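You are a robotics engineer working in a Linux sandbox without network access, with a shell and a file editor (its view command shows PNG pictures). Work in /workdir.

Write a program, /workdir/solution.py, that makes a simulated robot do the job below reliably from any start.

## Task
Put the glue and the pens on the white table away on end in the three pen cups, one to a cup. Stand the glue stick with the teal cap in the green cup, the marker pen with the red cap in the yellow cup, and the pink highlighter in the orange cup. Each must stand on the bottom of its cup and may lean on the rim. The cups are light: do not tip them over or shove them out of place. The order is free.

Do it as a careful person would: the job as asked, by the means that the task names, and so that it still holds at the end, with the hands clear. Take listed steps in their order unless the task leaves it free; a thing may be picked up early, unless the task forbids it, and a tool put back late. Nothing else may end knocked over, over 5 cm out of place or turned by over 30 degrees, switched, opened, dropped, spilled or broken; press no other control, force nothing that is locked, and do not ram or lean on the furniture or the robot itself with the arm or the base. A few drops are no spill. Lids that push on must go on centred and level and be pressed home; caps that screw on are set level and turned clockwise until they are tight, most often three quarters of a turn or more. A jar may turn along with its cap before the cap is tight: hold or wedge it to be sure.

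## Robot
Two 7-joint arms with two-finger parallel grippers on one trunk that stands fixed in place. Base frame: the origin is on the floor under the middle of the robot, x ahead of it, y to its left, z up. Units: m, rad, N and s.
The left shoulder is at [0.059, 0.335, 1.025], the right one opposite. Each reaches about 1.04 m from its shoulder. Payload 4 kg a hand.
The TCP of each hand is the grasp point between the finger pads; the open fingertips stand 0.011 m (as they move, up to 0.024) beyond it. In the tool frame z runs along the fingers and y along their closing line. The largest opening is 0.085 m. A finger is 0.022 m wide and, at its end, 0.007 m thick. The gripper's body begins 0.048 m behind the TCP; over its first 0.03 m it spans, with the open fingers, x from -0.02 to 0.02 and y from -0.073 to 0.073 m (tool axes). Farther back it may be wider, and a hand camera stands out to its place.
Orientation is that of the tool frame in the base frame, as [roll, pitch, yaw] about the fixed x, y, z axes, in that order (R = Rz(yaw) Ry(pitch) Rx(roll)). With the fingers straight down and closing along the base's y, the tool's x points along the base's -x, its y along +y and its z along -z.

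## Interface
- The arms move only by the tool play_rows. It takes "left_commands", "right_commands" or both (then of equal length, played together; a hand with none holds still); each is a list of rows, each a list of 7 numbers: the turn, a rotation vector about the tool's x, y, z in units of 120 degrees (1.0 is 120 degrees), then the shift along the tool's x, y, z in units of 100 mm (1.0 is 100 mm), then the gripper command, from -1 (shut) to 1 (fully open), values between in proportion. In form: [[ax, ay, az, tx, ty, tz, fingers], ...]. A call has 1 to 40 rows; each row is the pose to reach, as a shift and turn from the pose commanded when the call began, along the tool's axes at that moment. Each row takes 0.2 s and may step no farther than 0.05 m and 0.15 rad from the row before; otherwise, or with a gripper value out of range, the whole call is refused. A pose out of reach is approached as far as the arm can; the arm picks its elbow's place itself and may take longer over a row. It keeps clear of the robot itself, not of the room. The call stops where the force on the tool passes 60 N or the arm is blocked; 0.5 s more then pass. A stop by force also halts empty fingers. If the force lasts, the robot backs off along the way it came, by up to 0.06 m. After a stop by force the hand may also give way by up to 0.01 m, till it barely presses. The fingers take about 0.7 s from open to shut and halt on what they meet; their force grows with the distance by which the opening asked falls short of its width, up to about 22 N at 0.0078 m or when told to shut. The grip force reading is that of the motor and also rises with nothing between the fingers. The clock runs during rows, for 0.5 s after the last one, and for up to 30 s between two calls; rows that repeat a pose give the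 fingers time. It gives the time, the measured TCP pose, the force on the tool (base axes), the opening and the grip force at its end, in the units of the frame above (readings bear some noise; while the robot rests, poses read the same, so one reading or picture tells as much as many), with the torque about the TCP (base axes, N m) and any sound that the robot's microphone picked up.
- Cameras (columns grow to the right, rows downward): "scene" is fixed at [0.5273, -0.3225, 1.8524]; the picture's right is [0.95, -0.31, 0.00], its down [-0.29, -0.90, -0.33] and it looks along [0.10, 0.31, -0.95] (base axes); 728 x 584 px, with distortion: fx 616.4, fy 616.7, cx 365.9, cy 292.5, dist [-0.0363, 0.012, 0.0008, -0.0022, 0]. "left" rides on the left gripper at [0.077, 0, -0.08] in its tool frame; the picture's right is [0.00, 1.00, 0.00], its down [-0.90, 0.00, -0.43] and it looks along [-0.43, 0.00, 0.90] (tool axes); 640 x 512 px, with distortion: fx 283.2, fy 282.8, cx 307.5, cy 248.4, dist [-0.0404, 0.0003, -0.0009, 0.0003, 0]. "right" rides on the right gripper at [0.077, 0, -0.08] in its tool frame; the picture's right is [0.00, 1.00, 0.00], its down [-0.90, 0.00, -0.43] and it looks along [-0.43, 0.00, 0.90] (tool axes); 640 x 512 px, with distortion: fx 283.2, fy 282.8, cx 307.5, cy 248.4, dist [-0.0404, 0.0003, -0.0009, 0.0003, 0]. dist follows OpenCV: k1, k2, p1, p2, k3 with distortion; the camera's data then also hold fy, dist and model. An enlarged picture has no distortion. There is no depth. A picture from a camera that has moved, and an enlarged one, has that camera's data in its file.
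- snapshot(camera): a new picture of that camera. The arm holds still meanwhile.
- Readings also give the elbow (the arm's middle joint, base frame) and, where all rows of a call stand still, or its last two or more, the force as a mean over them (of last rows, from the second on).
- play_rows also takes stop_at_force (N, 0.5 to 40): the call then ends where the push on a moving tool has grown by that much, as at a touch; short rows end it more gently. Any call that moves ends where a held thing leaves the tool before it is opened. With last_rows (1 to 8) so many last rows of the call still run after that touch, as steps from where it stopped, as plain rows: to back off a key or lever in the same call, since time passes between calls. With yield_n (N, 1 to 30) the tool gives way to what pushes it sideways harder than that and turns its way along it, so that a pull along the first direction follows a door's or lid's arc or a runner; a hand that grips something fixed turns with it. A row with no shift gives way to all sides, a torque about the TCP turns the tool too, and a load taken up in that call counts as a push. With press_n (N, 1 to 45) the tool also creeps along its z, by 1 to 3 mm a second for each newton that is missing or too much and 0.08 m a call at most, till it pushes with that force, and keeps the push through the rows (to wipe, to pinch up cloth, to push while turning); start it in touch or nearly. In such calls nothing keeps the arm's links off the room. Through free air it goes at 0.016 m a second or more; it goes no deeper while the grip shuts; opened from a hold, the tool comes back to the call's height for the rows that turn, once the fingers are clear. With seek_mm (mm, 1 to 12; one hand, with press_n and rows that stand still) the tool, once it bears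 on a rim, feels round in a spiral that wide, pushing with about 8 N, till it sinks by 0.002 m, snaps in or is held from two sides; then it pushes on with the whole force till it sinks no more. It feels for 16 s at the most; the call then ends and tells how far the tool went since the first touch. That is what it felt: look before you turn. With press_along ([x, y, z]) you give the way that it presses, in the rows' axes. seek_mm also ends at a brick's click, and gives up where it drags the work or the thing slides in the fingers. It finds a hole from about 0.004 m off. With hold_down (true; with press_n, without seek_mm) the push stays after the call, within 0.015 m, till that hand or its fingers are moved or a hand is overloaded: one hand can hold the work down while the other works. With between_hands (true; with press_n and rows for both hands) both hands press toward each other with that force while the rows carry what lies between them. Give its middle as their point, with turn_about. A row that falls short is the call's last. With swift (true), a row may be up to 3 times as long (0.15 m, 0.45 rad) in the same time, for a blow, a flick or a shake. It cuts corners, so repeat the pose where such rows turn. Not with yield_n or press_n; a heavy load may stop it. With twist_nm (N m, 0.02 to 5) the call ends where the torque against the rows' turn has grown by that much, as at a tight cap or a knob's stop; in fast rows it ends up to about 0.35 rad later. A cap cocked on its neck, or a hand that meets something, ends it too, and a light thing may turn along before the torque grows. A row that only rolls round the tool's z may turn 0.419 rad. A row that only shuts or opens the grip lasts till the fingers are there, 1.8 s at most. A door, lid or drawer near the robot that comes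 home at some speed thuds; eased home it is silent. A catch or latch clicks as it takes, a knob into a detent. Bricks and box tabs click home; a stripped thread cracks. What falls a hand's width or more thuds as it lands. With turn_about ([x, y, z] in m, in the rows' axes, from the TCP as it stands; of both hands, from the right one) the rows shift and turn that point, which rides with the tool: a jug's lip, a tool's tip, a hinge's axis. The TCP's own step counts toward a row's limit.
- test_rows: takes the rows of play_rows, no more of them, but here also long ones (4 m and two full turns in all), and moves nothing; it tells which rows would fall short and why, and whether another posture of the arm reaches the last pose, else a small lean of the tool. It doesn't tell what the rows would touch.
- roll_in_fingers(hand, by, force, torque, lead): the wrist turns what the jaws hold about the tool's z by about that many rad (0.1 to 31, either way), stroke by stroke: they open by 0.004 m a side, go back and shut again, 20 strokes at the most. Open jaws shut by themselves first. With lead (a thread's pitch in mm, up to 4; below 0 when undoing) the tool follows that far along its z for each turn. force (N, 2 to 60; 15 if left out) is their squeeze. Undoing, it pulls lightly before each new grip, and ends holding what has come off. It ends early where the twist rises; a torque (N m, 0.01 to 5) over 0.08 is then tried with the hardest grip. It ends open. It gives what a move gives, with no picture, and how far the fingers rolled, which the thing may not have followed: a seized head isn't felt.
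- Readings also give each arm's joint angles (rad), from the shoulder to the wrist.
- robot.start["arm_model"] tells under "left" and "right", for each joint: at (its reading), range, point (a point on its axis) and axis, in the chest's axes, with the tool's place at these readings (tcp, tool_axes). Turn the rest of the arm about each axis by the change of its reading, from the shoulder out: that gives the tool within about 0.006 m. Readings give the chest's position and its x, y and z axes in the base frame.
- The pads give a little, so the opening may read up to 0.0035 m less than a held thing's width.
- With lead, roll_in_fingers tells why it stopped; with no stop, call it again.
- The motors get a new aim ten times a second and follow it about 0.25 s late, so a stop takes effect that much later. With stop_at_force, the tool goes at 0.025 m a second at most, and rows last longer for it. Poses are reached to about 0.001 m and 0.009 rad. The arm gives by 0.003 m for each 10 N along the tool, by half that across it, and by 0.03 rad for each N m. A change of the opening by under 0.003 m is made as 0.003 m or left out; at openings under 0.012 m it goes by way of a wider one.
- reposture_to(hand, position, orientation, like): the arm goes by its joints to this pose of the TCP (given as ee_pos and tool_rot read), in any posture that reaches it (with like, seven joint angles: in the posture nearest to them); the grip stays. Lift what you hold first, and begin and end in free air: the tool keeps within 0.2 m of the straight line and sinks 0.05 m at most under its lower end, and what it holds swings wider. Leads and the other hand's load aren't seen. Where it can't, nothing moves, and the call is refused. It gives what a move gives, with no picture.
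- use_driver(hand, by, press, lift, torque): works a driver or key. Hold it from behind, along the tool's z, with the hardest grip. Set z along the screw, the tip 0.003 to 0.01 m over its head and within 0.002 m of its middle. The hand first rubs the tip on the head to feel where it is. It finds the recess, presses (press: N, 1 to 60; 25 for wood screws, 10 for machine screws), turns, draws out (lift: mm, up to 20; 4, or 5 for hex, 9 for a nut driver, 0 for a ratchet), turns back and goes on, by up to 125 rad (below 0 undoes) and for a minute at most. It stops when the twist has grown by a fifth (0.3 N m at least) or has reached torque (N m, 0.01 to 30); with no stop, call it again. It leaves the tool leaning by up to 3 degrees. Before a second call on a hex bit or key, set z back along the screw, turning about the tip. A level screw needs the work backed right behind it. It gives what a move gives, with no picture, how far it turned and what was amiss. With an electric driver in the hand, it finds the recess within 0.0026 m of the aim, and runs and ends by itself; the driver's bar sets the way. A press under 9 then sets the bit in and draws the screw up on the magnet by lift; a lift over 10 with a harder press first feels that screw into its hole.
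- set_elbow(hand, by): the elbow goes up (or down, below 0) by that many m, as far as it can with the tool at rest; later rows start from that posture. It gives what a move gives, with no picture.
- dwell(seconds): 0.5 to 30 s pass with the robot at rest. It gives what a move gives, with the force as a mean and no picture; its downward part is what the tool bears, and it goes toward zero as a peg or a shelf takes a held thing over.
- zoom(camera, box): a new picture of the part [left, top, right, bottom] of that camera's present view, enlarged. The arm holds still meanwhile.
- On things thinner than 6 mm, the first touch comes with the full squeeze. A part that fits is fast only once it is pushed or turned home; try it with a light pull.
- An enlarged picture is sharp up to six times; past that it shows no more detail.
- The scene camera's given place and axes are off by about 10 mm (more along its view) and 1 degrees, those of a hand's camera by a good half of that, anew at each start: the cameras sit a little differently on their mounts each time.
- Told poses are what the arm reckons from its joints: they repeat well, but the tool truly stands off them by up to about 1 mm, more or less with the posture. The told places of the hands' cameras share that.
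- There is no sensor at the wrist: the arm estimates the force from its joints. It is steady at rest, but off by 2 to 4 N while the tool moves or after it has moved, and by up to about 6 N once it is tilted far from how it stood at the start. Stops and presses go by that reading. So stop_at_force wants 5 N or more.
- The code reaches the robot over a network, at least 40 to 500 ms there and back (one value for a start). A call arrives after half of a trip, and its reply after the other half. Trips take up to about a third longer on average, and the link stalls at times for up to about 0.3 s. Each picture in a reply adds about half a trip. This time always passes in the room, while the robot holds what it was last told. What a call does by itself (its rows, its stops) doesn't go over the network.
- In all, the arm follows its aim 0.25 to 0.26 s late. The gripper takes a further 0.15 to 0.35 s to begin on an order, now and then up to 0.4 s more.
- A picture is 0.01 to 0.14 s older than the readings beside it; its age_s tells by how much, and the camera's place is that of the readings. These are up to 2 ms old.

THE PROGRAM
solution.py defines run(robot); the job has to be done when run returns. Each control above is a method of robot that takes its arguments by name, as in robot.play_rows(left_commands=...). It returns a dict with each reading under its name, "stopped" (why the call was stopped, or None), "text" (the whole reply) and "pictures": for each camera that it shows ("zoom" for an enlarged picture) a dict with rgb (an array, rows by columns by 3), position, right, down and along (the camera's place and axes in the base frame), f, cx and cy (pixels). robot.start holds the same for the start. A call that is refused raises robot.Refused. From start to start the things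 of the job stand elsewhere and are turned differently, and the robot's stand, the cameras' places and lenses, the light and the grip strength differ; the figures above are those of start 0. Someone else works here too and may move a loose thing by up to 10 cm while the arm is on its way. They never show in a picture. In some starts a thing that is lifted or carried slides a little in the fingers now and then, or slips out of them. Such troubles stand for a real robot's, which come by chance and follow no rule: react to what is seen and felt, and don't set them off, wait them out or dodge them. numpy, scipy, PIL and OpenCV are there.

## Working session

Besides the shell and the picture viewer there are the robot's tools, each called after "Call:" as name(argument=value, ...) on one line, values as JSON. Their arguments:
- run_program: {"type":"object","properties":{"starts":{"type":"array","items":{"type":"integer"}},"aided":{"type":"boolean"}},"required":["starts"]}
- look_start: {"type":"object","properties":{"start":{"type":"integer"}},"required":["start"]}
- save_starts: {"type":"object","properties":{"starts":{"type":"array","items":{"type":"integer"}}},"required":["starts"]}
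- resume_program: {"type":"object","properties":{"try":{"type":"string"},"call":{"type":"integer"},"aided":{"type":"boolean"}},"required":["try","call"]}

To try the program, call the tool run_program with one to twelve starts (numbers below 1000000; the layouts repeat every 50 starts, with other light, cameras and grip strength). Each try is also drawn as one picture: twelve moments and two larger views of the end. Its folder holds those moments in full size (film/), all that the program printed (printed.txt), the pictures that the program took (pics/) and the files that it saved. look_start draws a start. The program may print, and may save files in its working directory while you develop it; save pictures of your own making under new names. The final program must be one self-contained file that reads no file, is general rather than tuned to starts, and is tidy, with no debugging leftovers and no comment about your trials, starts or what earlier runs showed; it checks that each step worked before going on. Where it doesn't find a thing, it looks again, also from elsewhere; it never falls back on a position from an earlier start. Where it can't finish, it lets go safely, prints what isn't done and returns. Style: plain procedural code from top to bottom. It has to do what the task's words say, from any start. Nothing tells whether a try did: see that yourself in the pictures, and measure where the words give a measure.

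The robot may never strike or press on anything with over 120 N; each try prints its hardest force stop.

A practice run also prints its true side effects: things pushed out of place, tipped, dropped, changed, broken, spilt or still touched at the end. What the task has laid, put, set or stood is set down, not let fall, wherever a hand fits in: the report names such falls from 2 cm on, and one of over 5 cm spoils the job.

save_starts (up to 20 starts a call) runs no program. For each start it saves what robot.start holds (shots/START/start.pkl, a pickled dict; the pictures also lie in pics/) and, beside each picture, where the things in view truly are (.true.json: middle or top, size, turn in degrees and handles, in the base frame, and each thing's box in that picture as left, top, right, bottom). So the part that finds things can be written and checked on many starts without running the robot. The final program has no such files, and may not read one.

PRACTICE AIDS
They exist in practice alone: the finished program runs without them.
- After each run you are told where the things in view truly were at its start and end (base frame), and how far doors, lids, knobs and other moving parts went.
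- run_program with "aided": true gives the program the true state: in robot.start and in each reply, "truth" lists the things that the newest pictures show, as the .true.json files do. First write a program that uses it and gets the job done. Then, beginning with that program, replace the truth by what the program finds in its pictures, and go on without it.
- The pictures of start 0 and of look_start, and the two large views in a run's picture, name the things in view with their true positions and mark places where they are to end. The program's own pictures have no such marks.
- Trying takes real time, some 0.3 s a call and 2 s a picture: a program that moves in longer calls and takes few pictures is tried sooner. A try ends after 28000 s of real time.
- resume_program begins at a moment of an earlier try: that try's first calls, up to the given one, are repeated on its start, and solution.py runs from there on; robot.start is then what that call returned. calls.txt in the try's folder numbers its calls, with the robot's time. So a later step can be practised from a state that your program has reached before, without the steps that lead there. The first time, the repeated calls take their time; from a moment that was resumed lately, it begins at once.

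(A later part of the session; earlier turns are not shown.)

Call:
run_program(starts=[1,3,4,7,8,16,11,5], aided=true)

```text
start 1: the program ran to its end; ended at 139 s after 68 calls; force stops 0; side effects: none; picture: runs/005_start1/film.png
truly, at the start (base frame, m): glue stick middle [0.729, -0.039, 0.818], turned -4.0 degrees; pen cup middle [0.75, 0.425, 0.815], turned -6.0 degrees; marker pen middle [0.804, -0.084, 0.779], turned 1.0 degrees; pen cup middle [0.824, 0.124, 0.815], turned -2.0 degrees; highlighter middle [0.684, -0.425, 0.778], turned 146.0 degrees; pen cup middle [0.766, -0.312, 0.815], turned -16.0 degrees
truly, at the end (base frame, m): glue stick middle [0.75, 0.425, 0.823], turned 0.0 degrees; pen cup middle [0.75, 0.425, 0.815], turned -6.0 degrees; marker pen middle [0.804, -0.084, 0.779], turned 1.0 degrees; pen cup middle [0.824, 0.124, 0.815], turned -2.0 degrees; highlighter middle [0.76, -0.302, 0.834], turned 118.0 degrees; pen cup middle [0.766, -0.312, 0.815], turned -16.0 degrees
truly, parts that move: second filament printer home button slides from 0 (shut) to 3 (open) mm: -0 at the start, -0 to -0 on the way, -0 at the end; second filament printer heat button slides from 0 (shut) to 3 (open) mm: -0 at the start, -0 to -0 on the way, -0 at the end; second filament printer feed button slides from 0 (shut) to 3 (open) mm: -0 at the start, -0 to -0 on the way, -0 at the end; second filament printer print button slides from 0 (shut) to 3 (open) mm: -0 at the start, -0 to -0 on the way, -0 at the end; second filament printer first levelling wheel turns from -90 (shut) to 90 (open) degrees: 0 at the start, 0 to 0 on the way, 0 at the end; second filament printer stop button slides from 0 (shut) to 3 (open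) mm: -0 at the start, -0 to -0 on the way, -0 at the end; second filament printer second levelling wheel turns from -90 (shut) to 90 (open) degrees: 0 at the start, 0 to 0 on the way, 0 at the end; second filament printer file button slides from 0 (shut) to 3 (open) mm: -0 at the start, -0 to -0 on the way, -0 at the end
([-0.0148, -0.0002,  0.0555]))]
    cups [[0.75, 0.425, 0.815], [0.824, 0.124, 0.815], [0.766, -0.312, 0.815]]
   [call 31 play_rows stopped: stopped in row 13 (left hand): the force on the tool changed by as much as was asked; the commanded pose now lies on the row's line, as far along as the tool got []]
   touch at [ 0.0006  0.0007 -0.    ]
  touch 81.3 w 0.0249 q [-0.089  0.829  0.579] [([0.75, 0.425, 0.823], 1.0, 1, array([-0.0147,  0.0007,  0.0552]))]
  after 85.2 w 0.0333 q [-0.079  1.11   0.531] [([0.75, 0.425, 0.823], 0.0, 0, array([-0.0507, -0.0003,  0.1585]))]
view left True [-0.5297 -0.0176 -0.0817  1.8751 -0.6968  0.9562  1.2654] 90.8
NO PLAN marker pen
highlighter right 1.3071639310914525 (-1, np.float64(0.7853981633974483), 1, np.float64(0.0)) [-0.212   0.8977 -0.5083  1.9939  2.0454  0.9021 -2.4879]
  top 100.4 w 0.0851 q [ 0.986  0.92  -1.302] [([0.684, -0.425, 0.778], 146.0, 0, array([-0.2061,  0.0002,  0.278 ]))]
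   planned [-0.3841  0.3278 -0.705   1.6033  1.0118  0.9381 -1.3187]
  hover 102.5 w 0.0405 q [ 1.475  0.717 -1.918] [([0.684, -0.425, 0.778], 146.0, 0, array([-0.0924,  0.0011,  0.1639]))]
  low 104.7 w 0.0405 q [ 2.009  0.798 -2.506] [([0.684, -0.425, 0.778], 146.0, 0, array([ 0.0119, -0.0008,  0.0603]))]
   err [ 0.0001 -0.0002 -0.0003]
  shut 108.7 w 0.0167 q [ 2.035  0.82  -2.541] [([0.684, -0.425, 0.779], 146.0, 0, array([ 0.0236, -0.0005,  0.0481]))]
   expect [0.0226 0.     0.0491]
  lifted 110.9 w 0.0167 q [ 1.632  0.702 -2.103] [([0.684, -0.425, 0.898], 146.0, 2, array([ 0.0225, -0.0005,  0.0499]))]
  over 118.0 w 0.0167 q [1.272 1.606 1.374] [([0.768, -0.313, 0.949], 116.0, 95, array([0.0211, 0.0012, 0.0519]))]
  in 121.5 w 0.0167 q [1.302 1.48  1.196] [([0.767, -0.314, 0.846], 114.0, 94, array([ 0.0222, -0.0003,  0.0518]))]
    cups [[0.75, 0.425, 0.815], [0.824, 0.124, 0.815], [0.766, -0.312, 0.815]]
   [call 57 play_rows stopped: stopped in row 12 (right hand): the force on the tool changed by as much as was asked; the commanded pose now lies on the row's line, as far along as the tool got []]
   touch at [-0.0003  0.0001  0.002 ]
  touch 124.8 w 0.0167 q [1.302 1.466 1.178] [([0.767, -0.314, 0.835], 114.0, 94, array([0.0222, 0.0002, 0.0523]))]
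  after 128.7 w 0.0236 q [1.241 1.587 1.379] [([0.76, -0.302, 0.834], 118.0, 107, array([ 0.1094, -0.0022,  0.1192]))]
view right True [-0.5305 -0.0169 -0.082   1.8746 -0.6969  0.9566  1.2666] 137.1
NO PLAN marker pen
NO PLAN marker pen
NO PLAN marker pen
NO PLAN marker pen

start 3: the program ran to its end; ended at 244 s after 115 calls; force stops 0; side effects: none; picture: runs/005_start3/film.png
truly, at the start (base frame, m): glue stick middle [0.803, 0.321, 0.818], turned -71.0 degrees; pen cup middle [0.713, 0.241, 0.815], turned -164.0 degrees; marker pen middle [0.681, -0.073, 0.779], turned 68.0 degrees; pen cup middle [0.83, -0.018, 0.815], turned 71.0 degrees; highlighter middle [0.718, -0.512, 0.778], turned 166.0 degrees; pen cup middle [0.782, -0.325, 0.815], turned -163.0 degrees
truly, at the end (base frame, m): glue stick middle [0.713, 0.243, 0.822], turned -72.0 degrees; pen cup middle [0.713, 0.241, 0.815], turned -164.0 degrees; marker pen middle [0.834, -0.019, 0.842], turned -22.0 degrees; pen cup middle [0.83, -0.018, 0.815], turned 71.0 degrees; highlighter middle [0.783, -0.328, 0.835], turned 58.0 degrees; pen cup middle [0.782, -0.324, 0.815], turned -163.0 degrees
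truly, parts that move: second filament printer home button slides from 0 (shut) to 3 (open) mm: -0 at the start, -0 to -0 on the way, -0 at the end; second filament printer heat button slides from 0 (shut) to 3 (open) mm: -0 at the start, -0 to -0 on the way, -0 at the end; second filament printer first levelling wheel turns from -90 (shut) to 90 (open) degrees: 0 at the start, 0 to 0 on the way, 0 at the end; second filament printer feed button slides from 0 (shut) to 3 (open) mm: -0 at the start, -0 to -0 on the way, -0 at the end; second filament printer print button slides from 0 (shut) to 3 (open) mm: -0 at the start, -0 to -0 on the way, -0 at the end; second filament printer second levelling wheel turns from -90 (shut) to 90 (open) degrees: 0 at the start, 0 to 0 on the way, 0 at the end; second filament printer stop button slides from 0 (shut) to 3 (open) mm: -0 at the start, -0 to -0 on the way, -0 at the end; second filament printer head slides from 0 (shut) to 235 (open) mm: 0 at the start, 0 to 0 on the way, 0 at the end
is now the measured one []]
  over 184.3 w 0.0 q [-1.257  1.422 -0.733] [([0.75, -0.361, 0.778], 167.0, 108, array([0.0933, 0.0999, 0.1666]))]
LOST time_s: 184.3
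left_ee_pos: [0.5004, 0.3603, 1.1206]
left_tool_rot: [3.138, -0.7, -0.501]
left_force: [-0.7, -1.8, 1.3]
left_moment: [0.25, 0.27, 0.04]
left_gripper_width: 0.0848
left_grip_force: 0.2
left_joint angles: [-0.459, -0.017, -0.009, 1.873, -0.696, 0.962, 1.269]
left_elbow: [0.0509, 0.3317,
view right True [-0.5303 -0.018  -0.0817  1.8757 -0.697   0.9565  1.2664] 194.1
highlighter right 3.0082195279770225 (-1, np.float64(0.6108652381980153), 1, np.float64(0.0)) [-0.2892  0.8838 -0.5215  1.7632  1.7684  0.4946 -1.7867]
the right arm found no way: it found no way there; nothing moved
highlighter right 3.0795621221834892 (-1, np.float64(0.9599310885968813), 1, np.float64(0.0)) [-0.346   1.0618 -0.6436  2.0152  2.5742  1.0292 -2.4588]
  top 204.1 w 0.0853 q [ 1.269  0.517 -1.318] [([0.75, -0.361, 0.778], 167.0, 108, array([-0.2494, -0.    ,  0.2394]))]
   planned [-0.4326  0.3436 -0.7029  1.7277  1.2964  0.5284 -1.3404]
  hover 206.4 w 0.04 q [ 2.178  0.646 -2.227] [([0.75, -0.361, 0.778], 167.0, 108, array([-0.1206,  0.0015,  0.1462]))]
  low 209.2 w 0.04 q [ 2.555  0.983 -2.487] [([0.75, -0.361, 0.778], 167.0, 108, array([ 0.0045, -0.0006,  0.0608]))]
   err [ 0.0002 -0.0006  0.0002]
  shut 213.2 w 0.0168 q [ 2.567  1.    -2.499] [([0.75, -0.362, 0.778], 168.0, 107, array([ 0.0163, -0.    ,  0.0522]))]
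   expect [0.0161 0.     0.0521]
  lifted 215.7 w 0.0168 q [ 2.302  0.757 -2.32 ] [([0.75, -0.361, 0.899], 169.0, 107, array([0.0165, 0.0003, 0.0523]))]
  over 223.0 w 0.0168 q [1.096 1.421 1.621] [([0.781, -0.325, 0.949], 112.0, 89, array([ 0.0161, -0.0017,  0.0538]))]
  in 226.9 w 0.0168 q [1.164 1.257 1.45 ] [([0.781, -0.326, 0.846], 103.0, 88, array([ 0.0161, -0.0016,  0.0535]))]
    cups [[0.713, 0.241, 0.815], [0.83, -0.018, 0.815], [0.782, -0.324, 0.815]]
   [call 107 play_rows stopped: stopped in row 12 (right hand): the force on the tool changed by as much as was asked; the commanded pose now lies on the row's line, as far along as the tool got []]
   touch at [ 0.0001 -0.0005  0.0018]
  touch 230.6 w 0.0168 q [1.168 1.241 1.436] [([0.781, -0.326, 0.835], 103.0, 88, array([ 0.0167, -0.0016,  0.0539]))]
  after 234.9 w 0.0236 q [1.082 1.41  1.627] [([0.783, -0.328, 0.835], 58.0, 90, array([ 0.0763, -0.0013,  0.1445]))]
view right True [-0.5303 -0.018  -0.0817  1.8757 -0.697   0.9565  1.2664] 243.4

start 4: the program ran to its end; ended at 185 s after 103 calls; force stops 0; side effects: none; picture: runs/005_start4/film.png
truly, at the start (base frame, m): glue stick middle [0.718, 0.18, 0.818], turned 90.0 degrees; pen cup middle [0.745, 0.45, 0.815], turned 87.0 degrees; marker pen middle [0.745, -0.105, 0.779], turned -91.0 degrees; pen cup middle [0.815, -0.025, 0.815], turned -123.0 degrees; highlighter middle [0.723, -0.38, 0.778], turned -115.0 degrees; pen cup middle [0.762, -0.262, 0.815], turned -180.0 degrees
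truly, at the end (base frame, m): glue stick middle [0.746, 0.45, 0.822], turned 89.0 degrees; pen cup middle [0.745, 0.45, 0.815], turned 87.0 degrees; marker pen middle [0.815, -0.025, 0.842], turned -36.0 degrees; pen cup middle [0.817, -0.023, 0.815], turned -123.0 degrees; highlighter middle [0.761, -0.262, 0.835], turned 125.0 degrees; pen cup middle [0.762, -0.262, 0.815], turned -180.0 degrees
truly, parts that move: second filament printer home button slides from 0 (shut) to 3 (open) mm: -0 at the start, -0 to -0 on the way, -0 at the end; second filament printer heat button slides from 0 (shut) to 3 (open) mm: -0 at the start, -0 to -0 on the way, -0 at the end; second filament printer feed button slides from 0 (shut) to 3 (open) mm: -0 at the start, -0 to -0 on the way, -0 at the end; second filament printer print button slides from 0 (shut) to 3 (open) mm: -0 at the start, -0 to -0 on the way, -0 at the end; second filament printer stop button slides from 0 (shut) to 3 (open) mm: -0 at the start, -0 to -0 on the way, -0 at the end; second filament printer file button slides from 0 (shut) to 3 (open) mm: -0 at the start, -0 to -0 on the way, -0 at the end; laser printer toner door turns from 0 (shut) to 88 (open) degrees: -0 at the start, -0 to -0 on the way, -0 at the end; second filament printer second levelling wheel turns from -90 (shut) to 90 (open) degrees: 0 at the start, 0 to 0 on the way, 0 at the end
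0.723, -0.38, 0.779], -115.0, 0, array([ 0.0236, -0.0001,  0.0481]))]
   expect [0.0226 0.     0.0491]
   [call 73 play_rows stopped: stopped in row 5 (right hand): the held thing left the tool; the commanded pose is now the measured one []]
  lifted 133.1 w 0.0 q [-0.951  1.354  2.002] [([0.71, -0.386, 0.778], -117.0, 54, array([-0.0675, -0.0082,  0.1254]))]
LOST time_s: 133.1
left_ee_pos: [0.5006, 0.3605, 1.1202]
left_tool_rot: [3.135, -0.698, -0.496]
left_force: [0.6, -1.2, -0.5]
left_moment: [0.21, 0.22, 0.1]
left_gripper_width: 0.0851
left_grip_force: 0.1
left_joint angles: [-0.543, -0.014, -0.093, 1.869, -0.696, 0.962, 1.264]
left_elbow: [0.052, 0.3309,
view right True [-0.5294 -0.0172 -0.0817  1.8746 -0.6968  0.9563  1.2655] 139.5
highlighter right 1.200619376085163 (-1, np.float64(0.7853981633974483), 1, np.float64(0.0)) [-0.4302  1.0774  0.1693  1.2273 -1.0485  1.1872  2.2138]
  top 144.2 w 0.0851 q [-0.908  1.665  1.618] [([0.71, -0.386, 0.778], -117.0, 54, array([-0.2056, -0.0004,  0.2774]))]
   planned [-0.4281  0.7639  0.2325  0.7818 -0.9447  1.6829  1.6288]
  hover 146.4 w 0.0403 q [-0.934  1.377  1.948] [([0.71, -0.386, 0.778], -117.0, 54, array([-0.0939, -0.0008,  0.1644]))]
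  low 148.7 w 0.0403 q [-0.998  1.183  2.175] [([0.71, -0.386, 0.778], -117.0, 54, array([0.0128, 0.0005, 0.0606]))]
   err [-0.0009  0.0005 -0.    ]
  shut 152.5 w 0.0168 q [-1.004  1.162  2.192] [([0.71, -0.386, 0.778], -118.0, 54, array([0.0225, 0.001 , 0.0492]))]
   expect [0.0226 0.     0.0491]
  lifted 154.7 w 0.0168 q [-0.946  1.307  2.014] [([0.711, -0.386, 0.898], -118.0, 54, array([0.0236, 0.0014, 0.0483]))]
  over 161.9 w 0.0168 q [-1.194  1.45  -1.382] [([0.761, -0.262, 0.953], -42.0, 91, array([0.0226, 0.0006, 0.0488]))]
  in 165.6 w 0.0168 q [-1.257  1.326 -1.196] [([0.761, -0.262, 0.846], -16.0, 91, array([0.0232, 0.0011, 0.0487]))]
    cups [[0.745, 0.45, 0.815], [0.817, -0.023, 0.815], [0.762, -0.262, 0.815]]
   [call 95 play_rows stopped: stopped in row 12 (right hand): the force on the tool changed by as much as was asked; the commanded pose now lies on the row's line, as far along as the tool got []]
   touch at [ 0.0003 -0.0003  0.0004]
  touch 169.2 w 0.0168 q [-1.26   1.312 -1.18 ] [([0.762, -0.262, 0.835], -13.0, 91, array([0.0227, 0.0004, 0.0495]))]
  after 173.2 w 0.0237 q [-1.176  1.436 -1.382] [([0.761, -0.262, 0.835], 125.0, 90, array([0.0992, 0.0009, 0.1271]))]
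view right True [-0.5294 -0.0172 -0.0817  1.8746 -0.6968  0.9563  1.2655] 184.5

start 7: the program ran to its end; ended at 217 s after 143 calls; force stops 0; side effects: none; picture: runs/005_start7/film.png
truly, at the start (base frame, m): glue stick middle [0.709, 0.32, 0.818], turned 52.0 degrees; pen cup middle [0.722, 0.411, 0.815], turned 156.0 degrees; marker pen middle [0.659, -0.025, 0.779], turned 110.0 degrees; pen cup middle [0.794, -0.008, 0.815], turned 50.0 degrees; highlighter middle [0.788, -0.436, 0.778], turned -99.0 degrees; pen cup middle [0.753, -0.279, 0.815], turned 67.0 degrees
truly, at the end (base frame, m): glue stick middle [0.723, 0.412, 0.822], turned 49.0 degrees; pen cup middle [0.722, 0.411, 0.815], turned 156.0 degrees; marker pen middle [0.793, -0.007, 0.842], turned 82.0 degrees; pen cup middle [0.794, -0.008, 0.815], turned 50.0 degrees; highlighter middle [0.755, -0.278, 0.835], turned -62.0 degrees; pen cup middle [0.753, -0.279, 0.815], turned 67.0 degrees
truly, parts that move: second filament printer home button slides from 0 (shut) to 3 (open) mm: -0 at the start, -0 to -0 on the way, -0 at the end; second filament printer heat button slides from 0 (shut) to 3 (open) mm: -0 at the start, -0 to -0 on the way, -0 at the end; second filament printer first levelling wheel turns from -90 (shut) to 90 (open) degrees: 0 at the start, 0 to 0 on the way, 0 at the end; second filament printer feed button slides from 0 (shut) to 3 (open) mm: -0 at the start, -0 to -0 on the way, -0 at the end; second filament printer print button slides from 0 (shut) to 3 (open) mm: -0 at the start, -0 to -0 on the way, -0 at the end; second filament printer second levelling wheel turns from -90 (shut) to 90 (open) degrees: 0 at the start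, 0 to 0 on the way, 0 at the end; second filament printer stop button slides from 0 (shut) to 3 (open) mm: -0 at the start, -0 to -0 on the way, -0 at the end; second filament printer head slides from 0 (shut) to 235 (open) mm: 0 at the start, 0 to 0 on the way, 0 at the end
794] [([0.791, -0.456, 0.779], -116.0, 0, array([ 0.0229, -0.0005,  0.0499]))]
   expect [0.0226 0.     0.0491]
   [call 113 play_rows stopped: stopped in row 4 (right hand): the held thing left the tool; the commanded pose is now the measured one []]
  lifted 176.7 w 0.0 q [-0.579  1.484  1.676] [([0.791, -0.46, 0.779], -117.0, 0, array([-0.049 ,  0.0018,  0.1161]))]
LOST time_s: 176.7
left_ee_pos: [0.4999, 0.36, 1.1197]
left_tool_rot: [3.14, -0.701, -0.499]
left_force: [-0.4, -1.2, 1.8]
left_moment: [0.31, 0.08, 0.21]
left_gripper_width: 0.0851
left_grip_force: 0.0
left_joint angles: [-0.466, -0.019, -0.016, 1.88, -0.7, 0.955, 1.269]
left_elbow: [0.0498, 0.3309, 1.4
view right True [-0.5301 -0.0178 -0.0817  1.8751 -0.6968  0.9568  1.2659] 183.5
highlighter right 2.1210476744825315 (-1, np.float64(0.7853981633974483), 1, np.float64(0.0)) [-0.587   1.3762 -0.1864  0.5003 -0.6126  1.378   1.7993]
  top 188.6 w 0.0851 q [-0.628  1.606  1.545] [([0.791, -0.46, 0.779], -117.0, 0, array([-0.2097,  0.1061,  0.2727]))]
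   planned [-0.6267  0.7791 -0.2186  0.7632 -0.6326  1.6026  1.5458]
  hover 190.8 w 0.0403 q [-0.599  1.646  1.562] [([0.791, -0.46, 0.779], -117.0, 0, array([-0.0925,  0.0013,  0.1631]))]
  low 192.7 w 0.0403 q [-0.588  1.386  1.777] [([0.791, -0.46, 0.779], -117.0, 0, array([ 0.0112, -0.002 ,  0.0602]))]
   err [-0.0005  0.0005 -0.001 ]
  shut 196.0 w 0.0167 q [-0.585  1.374  1.798] [([0.791, -0.46, 0.779], -118.0, 0, array([0.023 , 0.0008, 0.0485]))]
   expect [0.0226 0.     0.0491]
  lifted 197.9 w 0.0167 q [-0.571  1.553  1.634] [([0.791, -0.46, 0.898], -118.0, 0, array([0.023 , 0.0006, 0.049 ]))]
  over 201.6 w 0.0167 q [0.471 1.386 1.58 ] [([0.755, -0.278, 0.952], -161.0, 90, array([0.0227, 0.0009, 0.0483]))]
  in 204.6 w 0.0167 q [0.457 1.185 1.442] [([0.754, -0.278, 0.847], -155.0, 90, array([0.0228, 0.0005, 0.0484]))]
    cups [[0.722, 0.411, 0.815], [0.794, -0.008, 0.815], [0.753, -0.279, 0.815]]
   [call 135 play_rows stopped: stopped in row 13 (right hand): the force on the tool changed by as much as was asked; the commanded pose now lies on the row's line, as far along as the tool got []]
   touch at [ 0.0003  0.0003 -0.0001]
  touch 208.0 w 0.0167 q [0.461 1.169 1.424] [([0.754, -0.278, 0.835], -164.0, 90, array([0.0228, 0.0008, 0.0488]))]
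  after 211.4 w 0.0236 q [0.466 1.367 1.571] [([0.755, -0.278, 0.835], -62.0, 90, array([0.0997, 0.0015, 0.1267]))]
view right True [-0.5301 -0.0178 -0.0817  1.8751 -0.6968  0.9568  1.2659] 217.3

start 8: the program ran to its end; ended at 248 s after 118 calls; force stops 0; side effects: none; picture: runs/005_start8/film.png
truly, at the start (base frame, m): glue stick middle [0.823, 0.288, 0.818], turned -133.0 degrees; pen cup middle [0.691, 0.423, 0.815], turned 69.0 degrees; marker pen middle [0.826, -0.109, 0.779], turned 48.0 degrees; pen cup middle [0.78, 0.039, 0.815], turned -24.0 degrees; highlighter middle [0.788, -0.458, 0.778], turned 95.0 degrees; pen cup middle [0.759, -0.347, 0.815], turned 6.0 degrees
truly, at the end (base frame, m): glue stick middle [0.745, 0.295, 0.783], turned -94.0 degrees; pen cup middle [0.691, 0.423, 0.815], turned 69.0 degrees; marker pen middle [0.826, -0.109, 0.779], turned 48.0 degrees; pen cup middle [0.78, 0.039, 0.815], turned -24.0 degrees; highlighter middle [0.788, -0.458, 0.778], turned 95.0 degrees; pen cup middle [0.759, -0.347, 0.815], turned 6.0 degrees
truly, parts that move: second filament printer home button slides from 0 (shut) to 3 (open) mm: -0 at the start, -0 to -0 on the way, -0 at the end; second filament printer heat button slides from 0 (shut) to 3 (open) mm: -0 at the start, -0 to -0 on the way, -0 at the end; second filament printer feed button slides from 0 (shut) to 3 (open) mm: -0 at the start, -0 to -0 on the way, -0 at the end; second filament printer print button slides from 0 (shut) to 3 (open) mm: -0 at the start, -0 to -0 on the way, -0 at the end; second filament printer first levelling wheel turns from -90 (shut) to 90 (open) degrees: 0 at the start, 0 to 0 on the way, 0 at the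 end; second filament printer stop button slides from 0 (shut) to 3 (open) mm: -0 at the start, -0 to -0 on the way, -0 at the end; second filament printer second levelling wheel turns from -90 (shut) to 90 (open) degrees: 0 at the start, 0 to 0 on the way, 0 at the end; second filament printer file button slides from 0 (shut) to 3 (open) mm: -0 at the start, -0 to -0 on the way, -0 at the end
633974483), 1, np.float64(-0.17453292519943295)) [ 0.3995  1.3116 -0.1787  0.6567  0.9397  1.4802 -2.0322]
  top 195.7 w 0.0853 q [ 0.871  1.758 -1.742] [([0.745, 0.295, 0.783], -94.0, 90, array([-0.2143,  0.0877,  0.2625]))]
   planned [ 0.3662  0.7512 -0.2148  0.8155  0.9142  1.7774 -1.7588]
  hover 197.7 w 0.0545 q [ 0.887  1.695 -1.789] [([0.745, 0.295, 0.783], -94.0, 90, array([-0.0865, -0.0077,  0.1652]))]
  low 199.7 w 0.0545 q [ 0.904  1.487 -2.011] [([0.745, 0.295, 0.783], -94.0, 90, array([ 0.0188, -0.0087,  0.0591]))]
   err [-0.0005 -0.0007 -0.0003]
  shut 202.8 w 0.0 q [ 0.897  1.468 -2.021] [([0.745, 0.295, 0.783], -94.0, 90, array([ 0.0295, -0.0076,  0.0489]))]
   expect [0.0296 0.     0.0495]
  lifted 204.4 w 0.0 q [ 0.867  1.614 -1.861] [([0.745, 0.295, 0.783], -94.0, 90, array([-0.0545, -0.0081,  0.1334]))]
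LOST time_s: 204.4
left_ee_pos: [0.7396, 0.239, 0.9159]
left_tool_rot: [-3.138, -0.784, 1.321]
left_force: [-0.1, 0.2, -1.1]
left_moment: [-0.07, -0.14, -0.13]
left_gripper_width: 0.0
left_grip_force: 19.5
left_joint angles: [0.419, 1.171, -0.12, 0.578, 0.867, 1.614, -1.861]
left_elbow: [0.416, 0.1769, 1
view left True [-0.5309 -0.0175 -0.0818  1.8751 -0.6971  0.9568  1.2667] 216.3
glue stick left 4.264167569931497 (-1, np.float64(0.7853981633974483), 1, np.float64(-0.17453292519943295)) [ 0.3995  1.3116 -0.1787  0.6567  0.9397  1.4802 -2.0322]
  top 226.5 w 0.0853 q [ 0.864  1.759 -1.737] [([0.745, 0.295, 0.783], -94.0, 90, array([-0.2125,  0.0886,  0.2636]))]
   planned [ 0.3662  0.7512 -0.2148  0.8155  0.9142  1.7774 -1.7588]
  hover 228.7 w 0.0545 q [ 0.88   1.688 -1.787] [([0.745, 0.295, 0.783], -94.0, 90, array([-0.0864, -0.008 ,  0.1635]))]
  low 230.5 w 0.0545 q [ 0.901  1.485 -2.007] [([0.745, 0.295, 0.783], -94.0, 90, array([ 0.0177, -0.0092,  0.0598]))]
   err [0.0005 0.0006 0.0001]
  shut 234.0 w 0.0 q [ 0.899  1.466 -2.025] [([0.745, 0.295, 0.783], -94.0, 90, array([ 0.0287, -0.0084,  0.0488]))]
   expect [0.0296 0.     0.0495]
  lifted 235.6 w 0.0 q [ 0.866  1.609 -1.866] [([0.745, 0.295, 0.783], -94.0, 90, array([-0.0546, -0.0077,  0.1336]))]
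LOST time_s: 235.6
left_ee_pos: [0.7391, 0.2391, 0.9162]
left_tool_rot: [-3.141, -0.784, 1.327]
left_force: [-0.3, -0.7, -0.4]
left_moment: [-0.15, 0.02, -0.02]
left_gripper_width: 0.0
left_grip_force: 18.3
left_joint angles: [0.421, 1.168, -0.115, 0.586, 0.866, 1.609, -1.866]
left_elbow: [0.415, 0.177, 
view left True [-0.5309 -0.0175 -0.0818  1.8751 -0.6971  0.9568  1.2667] 247.5

start 16: the program ran to its end; ended at 187 s after 88 calls; force stops 0; side effects: none; picture: runs/005_start16/film.png
truly, at the start (base frame, m): glue stick middle [0.747, 0.381, 0.818], turned 100.0 degrees; pen cup middle [0.826, 0.332, 0.815], turned 46.0 degrees; marker pen middle [0.755, 0.046, 0.779], turned 57.0 degrees; pen cup middle [0.844, -0.083, 0.815], turned -27.0 degrees; highlighter middle [0.87, -0.334, 0.778], turned -89.0 degrees; pen cup middle [0.789, -0.192, 0.815], turned 54.0 degrees
truly, at the end (base frame, m): glue stick middle [0.826, 0.331, 0.823], turned 96.0 degrees; pen cup middle [0.826, 0.332, 0.815], turned 46.0 degrees; marker pen middle [0.841, -0.083, 0.842], turned -19.0 degrees; pen cup middle [0.844, -0.083, 0.815], turned -27.0 degrees; highlighter middle [0.795, -0.178, 0.829], turned -116.0 degrees; pen cup middle [0.779, -0.227, 0.815], turned 48.0 degrees
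truly, parts that move: second filament printer home button slides from 0 (shut) to 3 (open) mm: -0 at the start, -0 to -0 on the way, -0 at the end; second filament printer heat button slides from 0 (shut) to 3 (open) mm: -0 at the start, -0 to -0 on the way, -0 at the end; second filament printer feed button slides from 0 (shut) to 3 (open) mm: -0 at the start, -0 to -0 on the way, -0 at the end; second filament printer print button slides from 0 (shut) to 3 (open) mm: -0 at the start, -0 to -0 on the way, -0 at the end; second filament printer stop button slides from 0 (shut) to 3 (open) mm: -0 at the start, -0 to -0 on the way, -0 at the end; laser printer toner door turns from 0 (shut) to 88 (open) degrees: -0 at the start, -0 to -0 on the way, -0 at the end; second filament printer first levelling wheel turns from -90 (shut) to 90 (open) degrees: 0 at the start, 0 to 0 on the way, 0 at the end; second filament printer second levelling wheel turns from -90 (shut) to 90 (open) degrees: 0 at the start, 0 to 0 on the way, 0 at the end
 2.272] [([0.843, -0.082, 0.853], -129.0, 90, array([0.0248, 0.0004, 0.0496]))]
    cups [[0.826, 0.332, 0.815], [0.844, -0.083, 0.815], [0.789, -0.192, 0.815]]
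   [call 55 play_rows stopped: stopped in row 13 (right hand): the force on the tool changed by as much as was asked; the commanded pose now lies on the row's line, as far along as the tool got []]
   touch at [0.0009 0.0004 0.0008]
  touch 122.9 w 0.0169 q [-0.024  0.628  2.244] [([0.844, -0.082, 0.842], -143.0, 89, array([0.0252, 0.0007, 0.0492]))]
  after 127.5 w 0.0255 q [0.014 0.838 2.318] [([0.841, -0.084, 0.842], 9.0, 91, array([ 0.1029, -0.0018,  0.1251]))]
view right True [-0.5299 -0.0176 -0.0819  1.8754 -0.697   0.9563  1.2661] 134.8
highlighter right 11.255817962678005 (-1, np.float64(0.7853981633974483), 1, np.float64(-0.6981317007977318)) [-0.361   1.3379 -0.1515  0.592  -0.6958  1.0378  1.5475]
  top 139.6 w 0.0853 q [-0.66   1.319  1.258] [([0.87, -0.334, 0.778], -89.0, 0, array([-0.1888,  0.0645,  0.2953]))]
   planned [-0.3683  0.7723 -0.1215  0.766  -0.6538  1.3209  1.2579]
  hover 142.3 w 0.0611 q [-0.646  1.286  1.311] [([0.87, -0.334, 0.778], -89.0, 0, array([-0.1001, -0.0272,  0.1568]))]
  low 145.1 w 0.0611 q [-0.663  1.054  1.518] [([0.87, -0.334, 0.778], -89.0, 0, array([ 0.0046, -0.0271,  0.0543]))]
   err [-0.0007 -0.0004 -0.0024]
  shut 149.7 w 0.0169 q [-0.667  1.042  1.538] [([0.9, -0.339, 0.779], -130.0, 11, array([0.0287, 0.0002, 0.0517]))]
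   expect [ 0.0226 -0.      0.0491]
  lifted 152.7 w 0.0169 q [-0.625  1.194  1.377] [([0.898, -0.341, 0.883], -128.0, 26, array([0.0144, 0.0002, 0.0609]))]
  over 160.3 w 0.0169 q [-0.969  1.267 -1.564] [([0.796, -0.179, 0.949], -117.0, 113, array([ 0.0145, -0.0008,  0.061 ]))]
  in 164.8 w 0.0169 q [-1.038  1.126 -1.375] [([0.795, -0.179, 0.844], -115.0, 112, array([ 0.0138, -0.0006,  0.0614]))]
    cups [[0.826, 0.332, 0.815], [0.844, -0.083, 0.815], [0.781, -0.223, 0.815]]
   [call 80 play_rows stopped: stopped in row 13 (right hand): the force on the tool changed by as much as was asked; the commanded pose now lies on the row's line, as far along as the tool got []]
   touch at [ 0.0006  0.0003 -0.0006]
  touch 169.1 w 0.0169 q [-1.044  1.11  -1.358] [([0.796, -0.178, 0.832], -115.0, 112, array([ 0.0136, -0.0003,  0.0615]))]
  after 173.8 w 0.0237 q [-0.972  1.267 -1.559] [([0.795, -0.178, 0.829], -116.0, 111, array([ 0.0932, -0.0005,  0.1426]))]
view right True [-0.5299 -0.0176 -0.0819  1.8754 -0.697   0.9563  1.2661] 186.2

start 11: the program ran to its end; ended at 151 s after 90 calls; force stops 0; side effects: none; picture: runs/005_start11/film.png
truly, at the start (base frame, m): glue stick middle [0.782, 0.146, 0.818], turned -3.0 degrees; pen cup middle [0.733, 0.51, 0.815], turned -69.0 degrees; marker pen middle [0.751, -0.03, 0.779], turned 122.0 degrees; pen cup middle [0.882, 0.005, 0.815], turned -88.0 degrees; highlighter middle [0.837, -0.446, 0.778], turned -74.0 degrees; pen cup middle [0.831, -0.199, 0.815], turned 108.0 degrees
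truly, at the end (base frame, m): glue stick middle [0.733, 0.51, 0.822], turned -1.0 degrees; pen cup middle [0.733, 0.51, 0.815], turned -69.0 degrees; marker pen middle [0.884, 0.01, 0.842], turned -47.0 degrees; pen cup middle [0.882, 0.005, 0.815], turned -88.0 degrees; highlighter middle [0.832, -0.201, 0.835], turned 51.0 degrees; pen cup middle [0.831, -0.199, 0.815], turned 108.0 degrees
truly, parts that move: second filament printer home button slides from 0 (shut) to 3 (open) mm: -0 at the start, -0 to -0 on the way, -0 at the end; second filament printer heat button slides from 0 (shut) to 3 (open) mm: -0 at the start, -0 to -0 on the way, -0 at the end; second filament printer feed button slides from 0 (shut) to 3 (open) mm: -0 at the start, -0 to -0 on the way, -0 at the end; second filament printer print button slides from 0 (shut) to 3 (open) mm: -0 at the start, -0 to -0 on the way, -0 at the end; second filament printer stop button slides from 0 (shut) to 3 (open) mm: -0 at the start, -0 to -0 on the way, -0 at the end; laser printer toner door turns from 0 (shut) to 88 (open) degrees: -0 at the start, -0 to -0 on the way, -0 at the end; laser printer test page button slides from 0 (shut) to 3 (open) mm: -0 at the start, -0 to -0 on the way, -0 at the end; laser printer power button slides from 0 (shut) to 3 (open) mm: -0 at the start, -0 to -0 on the way, -0 at the end
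0.0201 q [-1.351  0.714 -2.224] [([0.883, 0.006, 0.854], -128.0, 90, array([0.0229, 0.0026, 0.0502]))]
    cups [[0.733, 0.51, 0.815], [0.882, 0.005, 0.815], [0.831, -0.199, 0.815]]
   [call 57 play_rows stopped: stopped in row 15 (left hand): the force on the tool changed by as much as was asked; the commanded pose now lies on the row's line, as far along as the tool got []]
   touch at [ 0.0005  0.0002 -0.0006]
  touch 90.6 w 0.0201 q [-1.351  0.7   -2.217] [([0.884, 0.006, 0.842], -78.0, 89, array([0.0223, 0.0015, 0.0498]))]
  after 94.2 w 0.0248 q [-1.187  0.878 -2.443] [([0.884, 0.01, 0.842], -47.0, 90, array([0.1018, 0.0042, 0.1273]))]
view left True [-0.5307 -0.0175 -0.0817  1.875  -0.6971  0.9567  1.2665] 107.4
highlighter right 3.685956931270705 (1, np.float64(0.7853981633974483), 1, np.float64(0.17453292519943295)) [ 0.135   1.2546 -0.1666  0.7948  1.0597  1.1201 -1.7975]
  top 116.5 w 0.0851 q [ 0.974  1.475 -1.424] [([0.837, -0.446, 0.778], -74.0, 0, array([-0.1923, -0.0665,  0.2907]))]
   planned [ 0.0946  0.7696 -0.2579  0.786   0.9535  1.4679 -1.4222]
  hover 118.5 w 0.0452 q [ 1.016  1.337 -1.553] [([0.837, -0.446, 0.778], -74.0, 0, array([-0.0933,  0.008 ,  0.1641]))]
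  low 120.5 w 0.0452 q [ 1.08   1.15  -1.782] [([0.837, -0.446, 0.778], -74.0, 0, array([0.0114, 0.0068, 0.0593]))]
   err [-0.0001 -0.0003 -0.0002]
  shut 123.9 w 0.0158 q [ 1.082  1.134 -1.799] [([0.844, -0.443, 0.779], -63.0, 1, array([ 0.0227, -0.0009,  0.048 ]))]
   expect [ 0.0226 -0.      0.0491]
  lifted 125.5 w 0.0158 q [ 1.021  1.264 -1.635] [([0.843, -0.442, 0.899], -63.0, 1, array([0.0228, 0.    , 0.0479]))]
  over 129.3 w 0.0158 q [ 0.105  0.925 -2.204] [([0.831, -0.2, 0.952], -58.0, 90, array([ 0.0221, -0.0009,  0.0484]))]
  in 132.2 w 0.0158 q [ 0.133  0.721 -2.129] [([0.831, -0.2, 0.847], -60.0, 90, array([ 0.0221, -0.0005,  0.0484]))]
    cups [[0.733, 0.51, 0.815], [0.882, 0.005, 0.815], [0.831, -0.199, 0.815]]
   [call 82 play_rows stopped: stopped in row 13 (right hand): the force on the tool changed by as much as was asked; the commanded pose now lies on the row's line, as far along as the tool got []]
   touch at [ 0.0005 -0.0004 -0.0005]
  touch 135.4 w 0.0155 q [ 0.129  0.689 -2.11 ] [([0.832, -0.2, 0.835], -59.0, 90, array([ 0.0226, -0.0005,  0.0485]))]
  after 138.6 w 0.0244 q [ 0.106  0.902 -2.201] [([0.832, -0.201, 0.835], 52.0, 90, array([ 0.1005, -0.0017,  0.1266]))]
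view right True [-0.5298 -0.0172 -0.0818  1.8746 -0.6967  0.9565  1.2658] 151.3

start 5: the program ran to its end; ended at 173 s after 88 calls; force stops 0; side effects: none; picture: runs/005_start5/film.png
truly, at the start (base frame, m): glue stick middle [0.806, 0.262, 0.818], turned -14.0 degrees; pen cup middle [0.699, 0.445, 0.815], turned 107.0 degrees; marker pen middle [0.618, 0.036, 0.779], turned -103.0 degrees; pen cup middle [0.764, -0.014, 0.815], turned 74.0 degrees; highlighter middle [0.629, -0.157, 0.778], turned 124.0 degrees; pen cup middle [0.725, -0.141, 0.815], turned 69.0 degrees
truly, at the end (base frame, m): glue stick middle [0.699, 0.447, 0.822], turned -4.0 degrees; pen cup middle [0.698, 0.445, 0.815], turned 107.0 degrees; marker pen middle [0.763, -0.014, 0.842], turned -123.0 degrees; pen cup middle [0.764, -0.014, 0.815], turned 74.0 degrees; highlighter middle [0.723, -0.141, 0.835], turned 95.0 degrees; pen cup middle [0.725, -0.141, 0.815], turned 69.0 degrees; laser printer toner door middle [0.856, -0.296, 0.905], turned to -0.0 degrees (shut 0.0, open 88.0); laser printer test page button middle [0.909, -0.465, 1.035], slid to -0.0 (shut 0.0, open 0.003)
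truly, parts that move: second filament printer home button slides from 0 (shut) to 3 (open) mm: -0 at the start, -0 to -0 on the way, -0 at the end; second filament printer heat button slides from 0 (shut) to 3 (open) mm: -0 at the start, -0 to -0 on the way, -0 at the end; second filament printer feed button slides from 0 (shut) to 3 (open) mm: -0 at the start, -0 to -0 on the way, -0 at the end; second filament printer first levelling wheel turns from -90 (shut) to 90 (open) degrees: 0 at the start, 0 to 0 on the way, 0 at the end; second filament printer print button slides from 0 (shut) to 3 (open) mm: -0 at the start, -0 to -0 on the way, -0 at the end; second filament printer second levelling wheel turns from -90 (shut) to 90 (open) degrees: 0 at the start, 0 to 0 on the way, 0 at the end; second filament printer stop button slides from 0 (shut) to 3 (open) mm: -0 at the start, -0 to -0 on the way, -0 at the end; second filament printer file button slides from 0 (shut) to 3 (open) mm: -0 at the start, -0 to -0 on the way, -0 at the end
501]))]
  in 105.0 w 0.0166 q [0.101 0.737 2.028] [([0.763, -0.014, 0.853], -103.0, 90, array([0.0248, 0.0002, 0.05  ]))]
    cups [[0.698, 0.445, 0.815], [0.764, -0.014, 0.815], [0.725, -0.141, 0.815]]
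   [call 55 play_rows stopped: stopped in row 13 (left hand): the force on the tool changed by as much as was asked; the commanded pose now lies on the row's line, as far along as the tool got []]
   touch at [ 0.0006 -0.0007  0.0006]
  touch 108.9 w 0.0166 q [0.106 0.712 2.009] [([0.763, -0.014, 0.842], -123.0, 89, array([0.0251, 0.0011, 0.0489]))]
  after 113.2 w 0.0256 q [0.143 0.923 2.105] [([0.763, -0.014, 0.842], -123.0, 90, array([ 0.1022, -0.0013,  0.1273]))]
view left True [-0.5298 -0.0177 -0.0813  1.8751 -0.6969  0.9564  1.266 ] 120.3
highlighter right 1.0400531386498812 (-1, np.float64(0.7853981633974483), 1, np.float64(0.0)) [ 0.6597  1.0382 -0.1836  1.3496  1.0238  1.2152 -2.3562]
  top 131.9 w 0.0851 q [ 0.88   1.696 -1.763] [([0.629, -0.157, 0.778], 124.0, 0, array([-0.206 , -0.0002,  0.2775]))]
   planned [ 0.6513  0.6887 -0.2428  0.9371  0.9183  1.7201 -1.7796]
  hover 134.3 w 0.0397 q [ 0.902  1.417 -2.079] [([0.629, -0.157, 0.778], 124.0, 0, array([-0.0932, -0.0002,  0.1647]))]
  low 136.8 w 0.0397 q [ 0.97   1.208 -2.313] [([0.629, -0.157, 0.778], 124.0, 0, array([ 0.0121, -0.    ,  0.0597]))]
   err [0.0004 0.0001 0.0001]
  shut 141.2 w 0.0166 q [ 0.997  1.19  -2.342] [([0.629, -0.157, 0.779], 123.0, 0, array([0.0234, 0.0007, 0.0482]))]
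   expect [ 0.0226 -0.      0.0491]
  lifted 143.7 w 0.0166 q [ 0.916  1.346 -2.154] [([0.628, -0.157, 0.898], 123.0, 0, array([0.0231, 0.0003, 0.0492]))]
  over 148.0 w 0.0166 q [-0.115  1.443 -1.672] [([0.724, -0.141, 0.95], 29.0, 90, array([0.0243, 0.0017, 0.0509]))]
  in 152.0 w 0.0166 q [-0.082  1.232 -1.573] [([0.723, -0.141, 0.845], 28.0, 90, array([0.0235, 0.0014, 0.0495]))]
    cups [[0.698, 0.445, 0.815], [0.764, -0.014, 0.815], [0.725, -0.141, 0.815]]
   [call 80 play_rows stopped: stopped in row 12 (right hand): the force on the tool changed by as much as was asked; the commanded pose now lies on the row's line, as far along as the tool got []]
   touch at [-0.0003 -0.0003  0.0006]
  touch 155.7 w 0.0166 q [-0.084  1.215 -1.562] [([0.724, -0.142, 0.835], 29.0, 90, array([0.0235, 0.0007, 0.049 ]))]
  after 160.0 w 0.0237 q [-0.124  1.433 -1.667] [([0.723, -0.141, 0.835], 95.0, 90, array([0.1005, 0.0021, 0.1262]))]
view right True [-0.5303 -0.0172 -0.082   1.8749 -0.6969  0.9564  1.2662] 172.4
```

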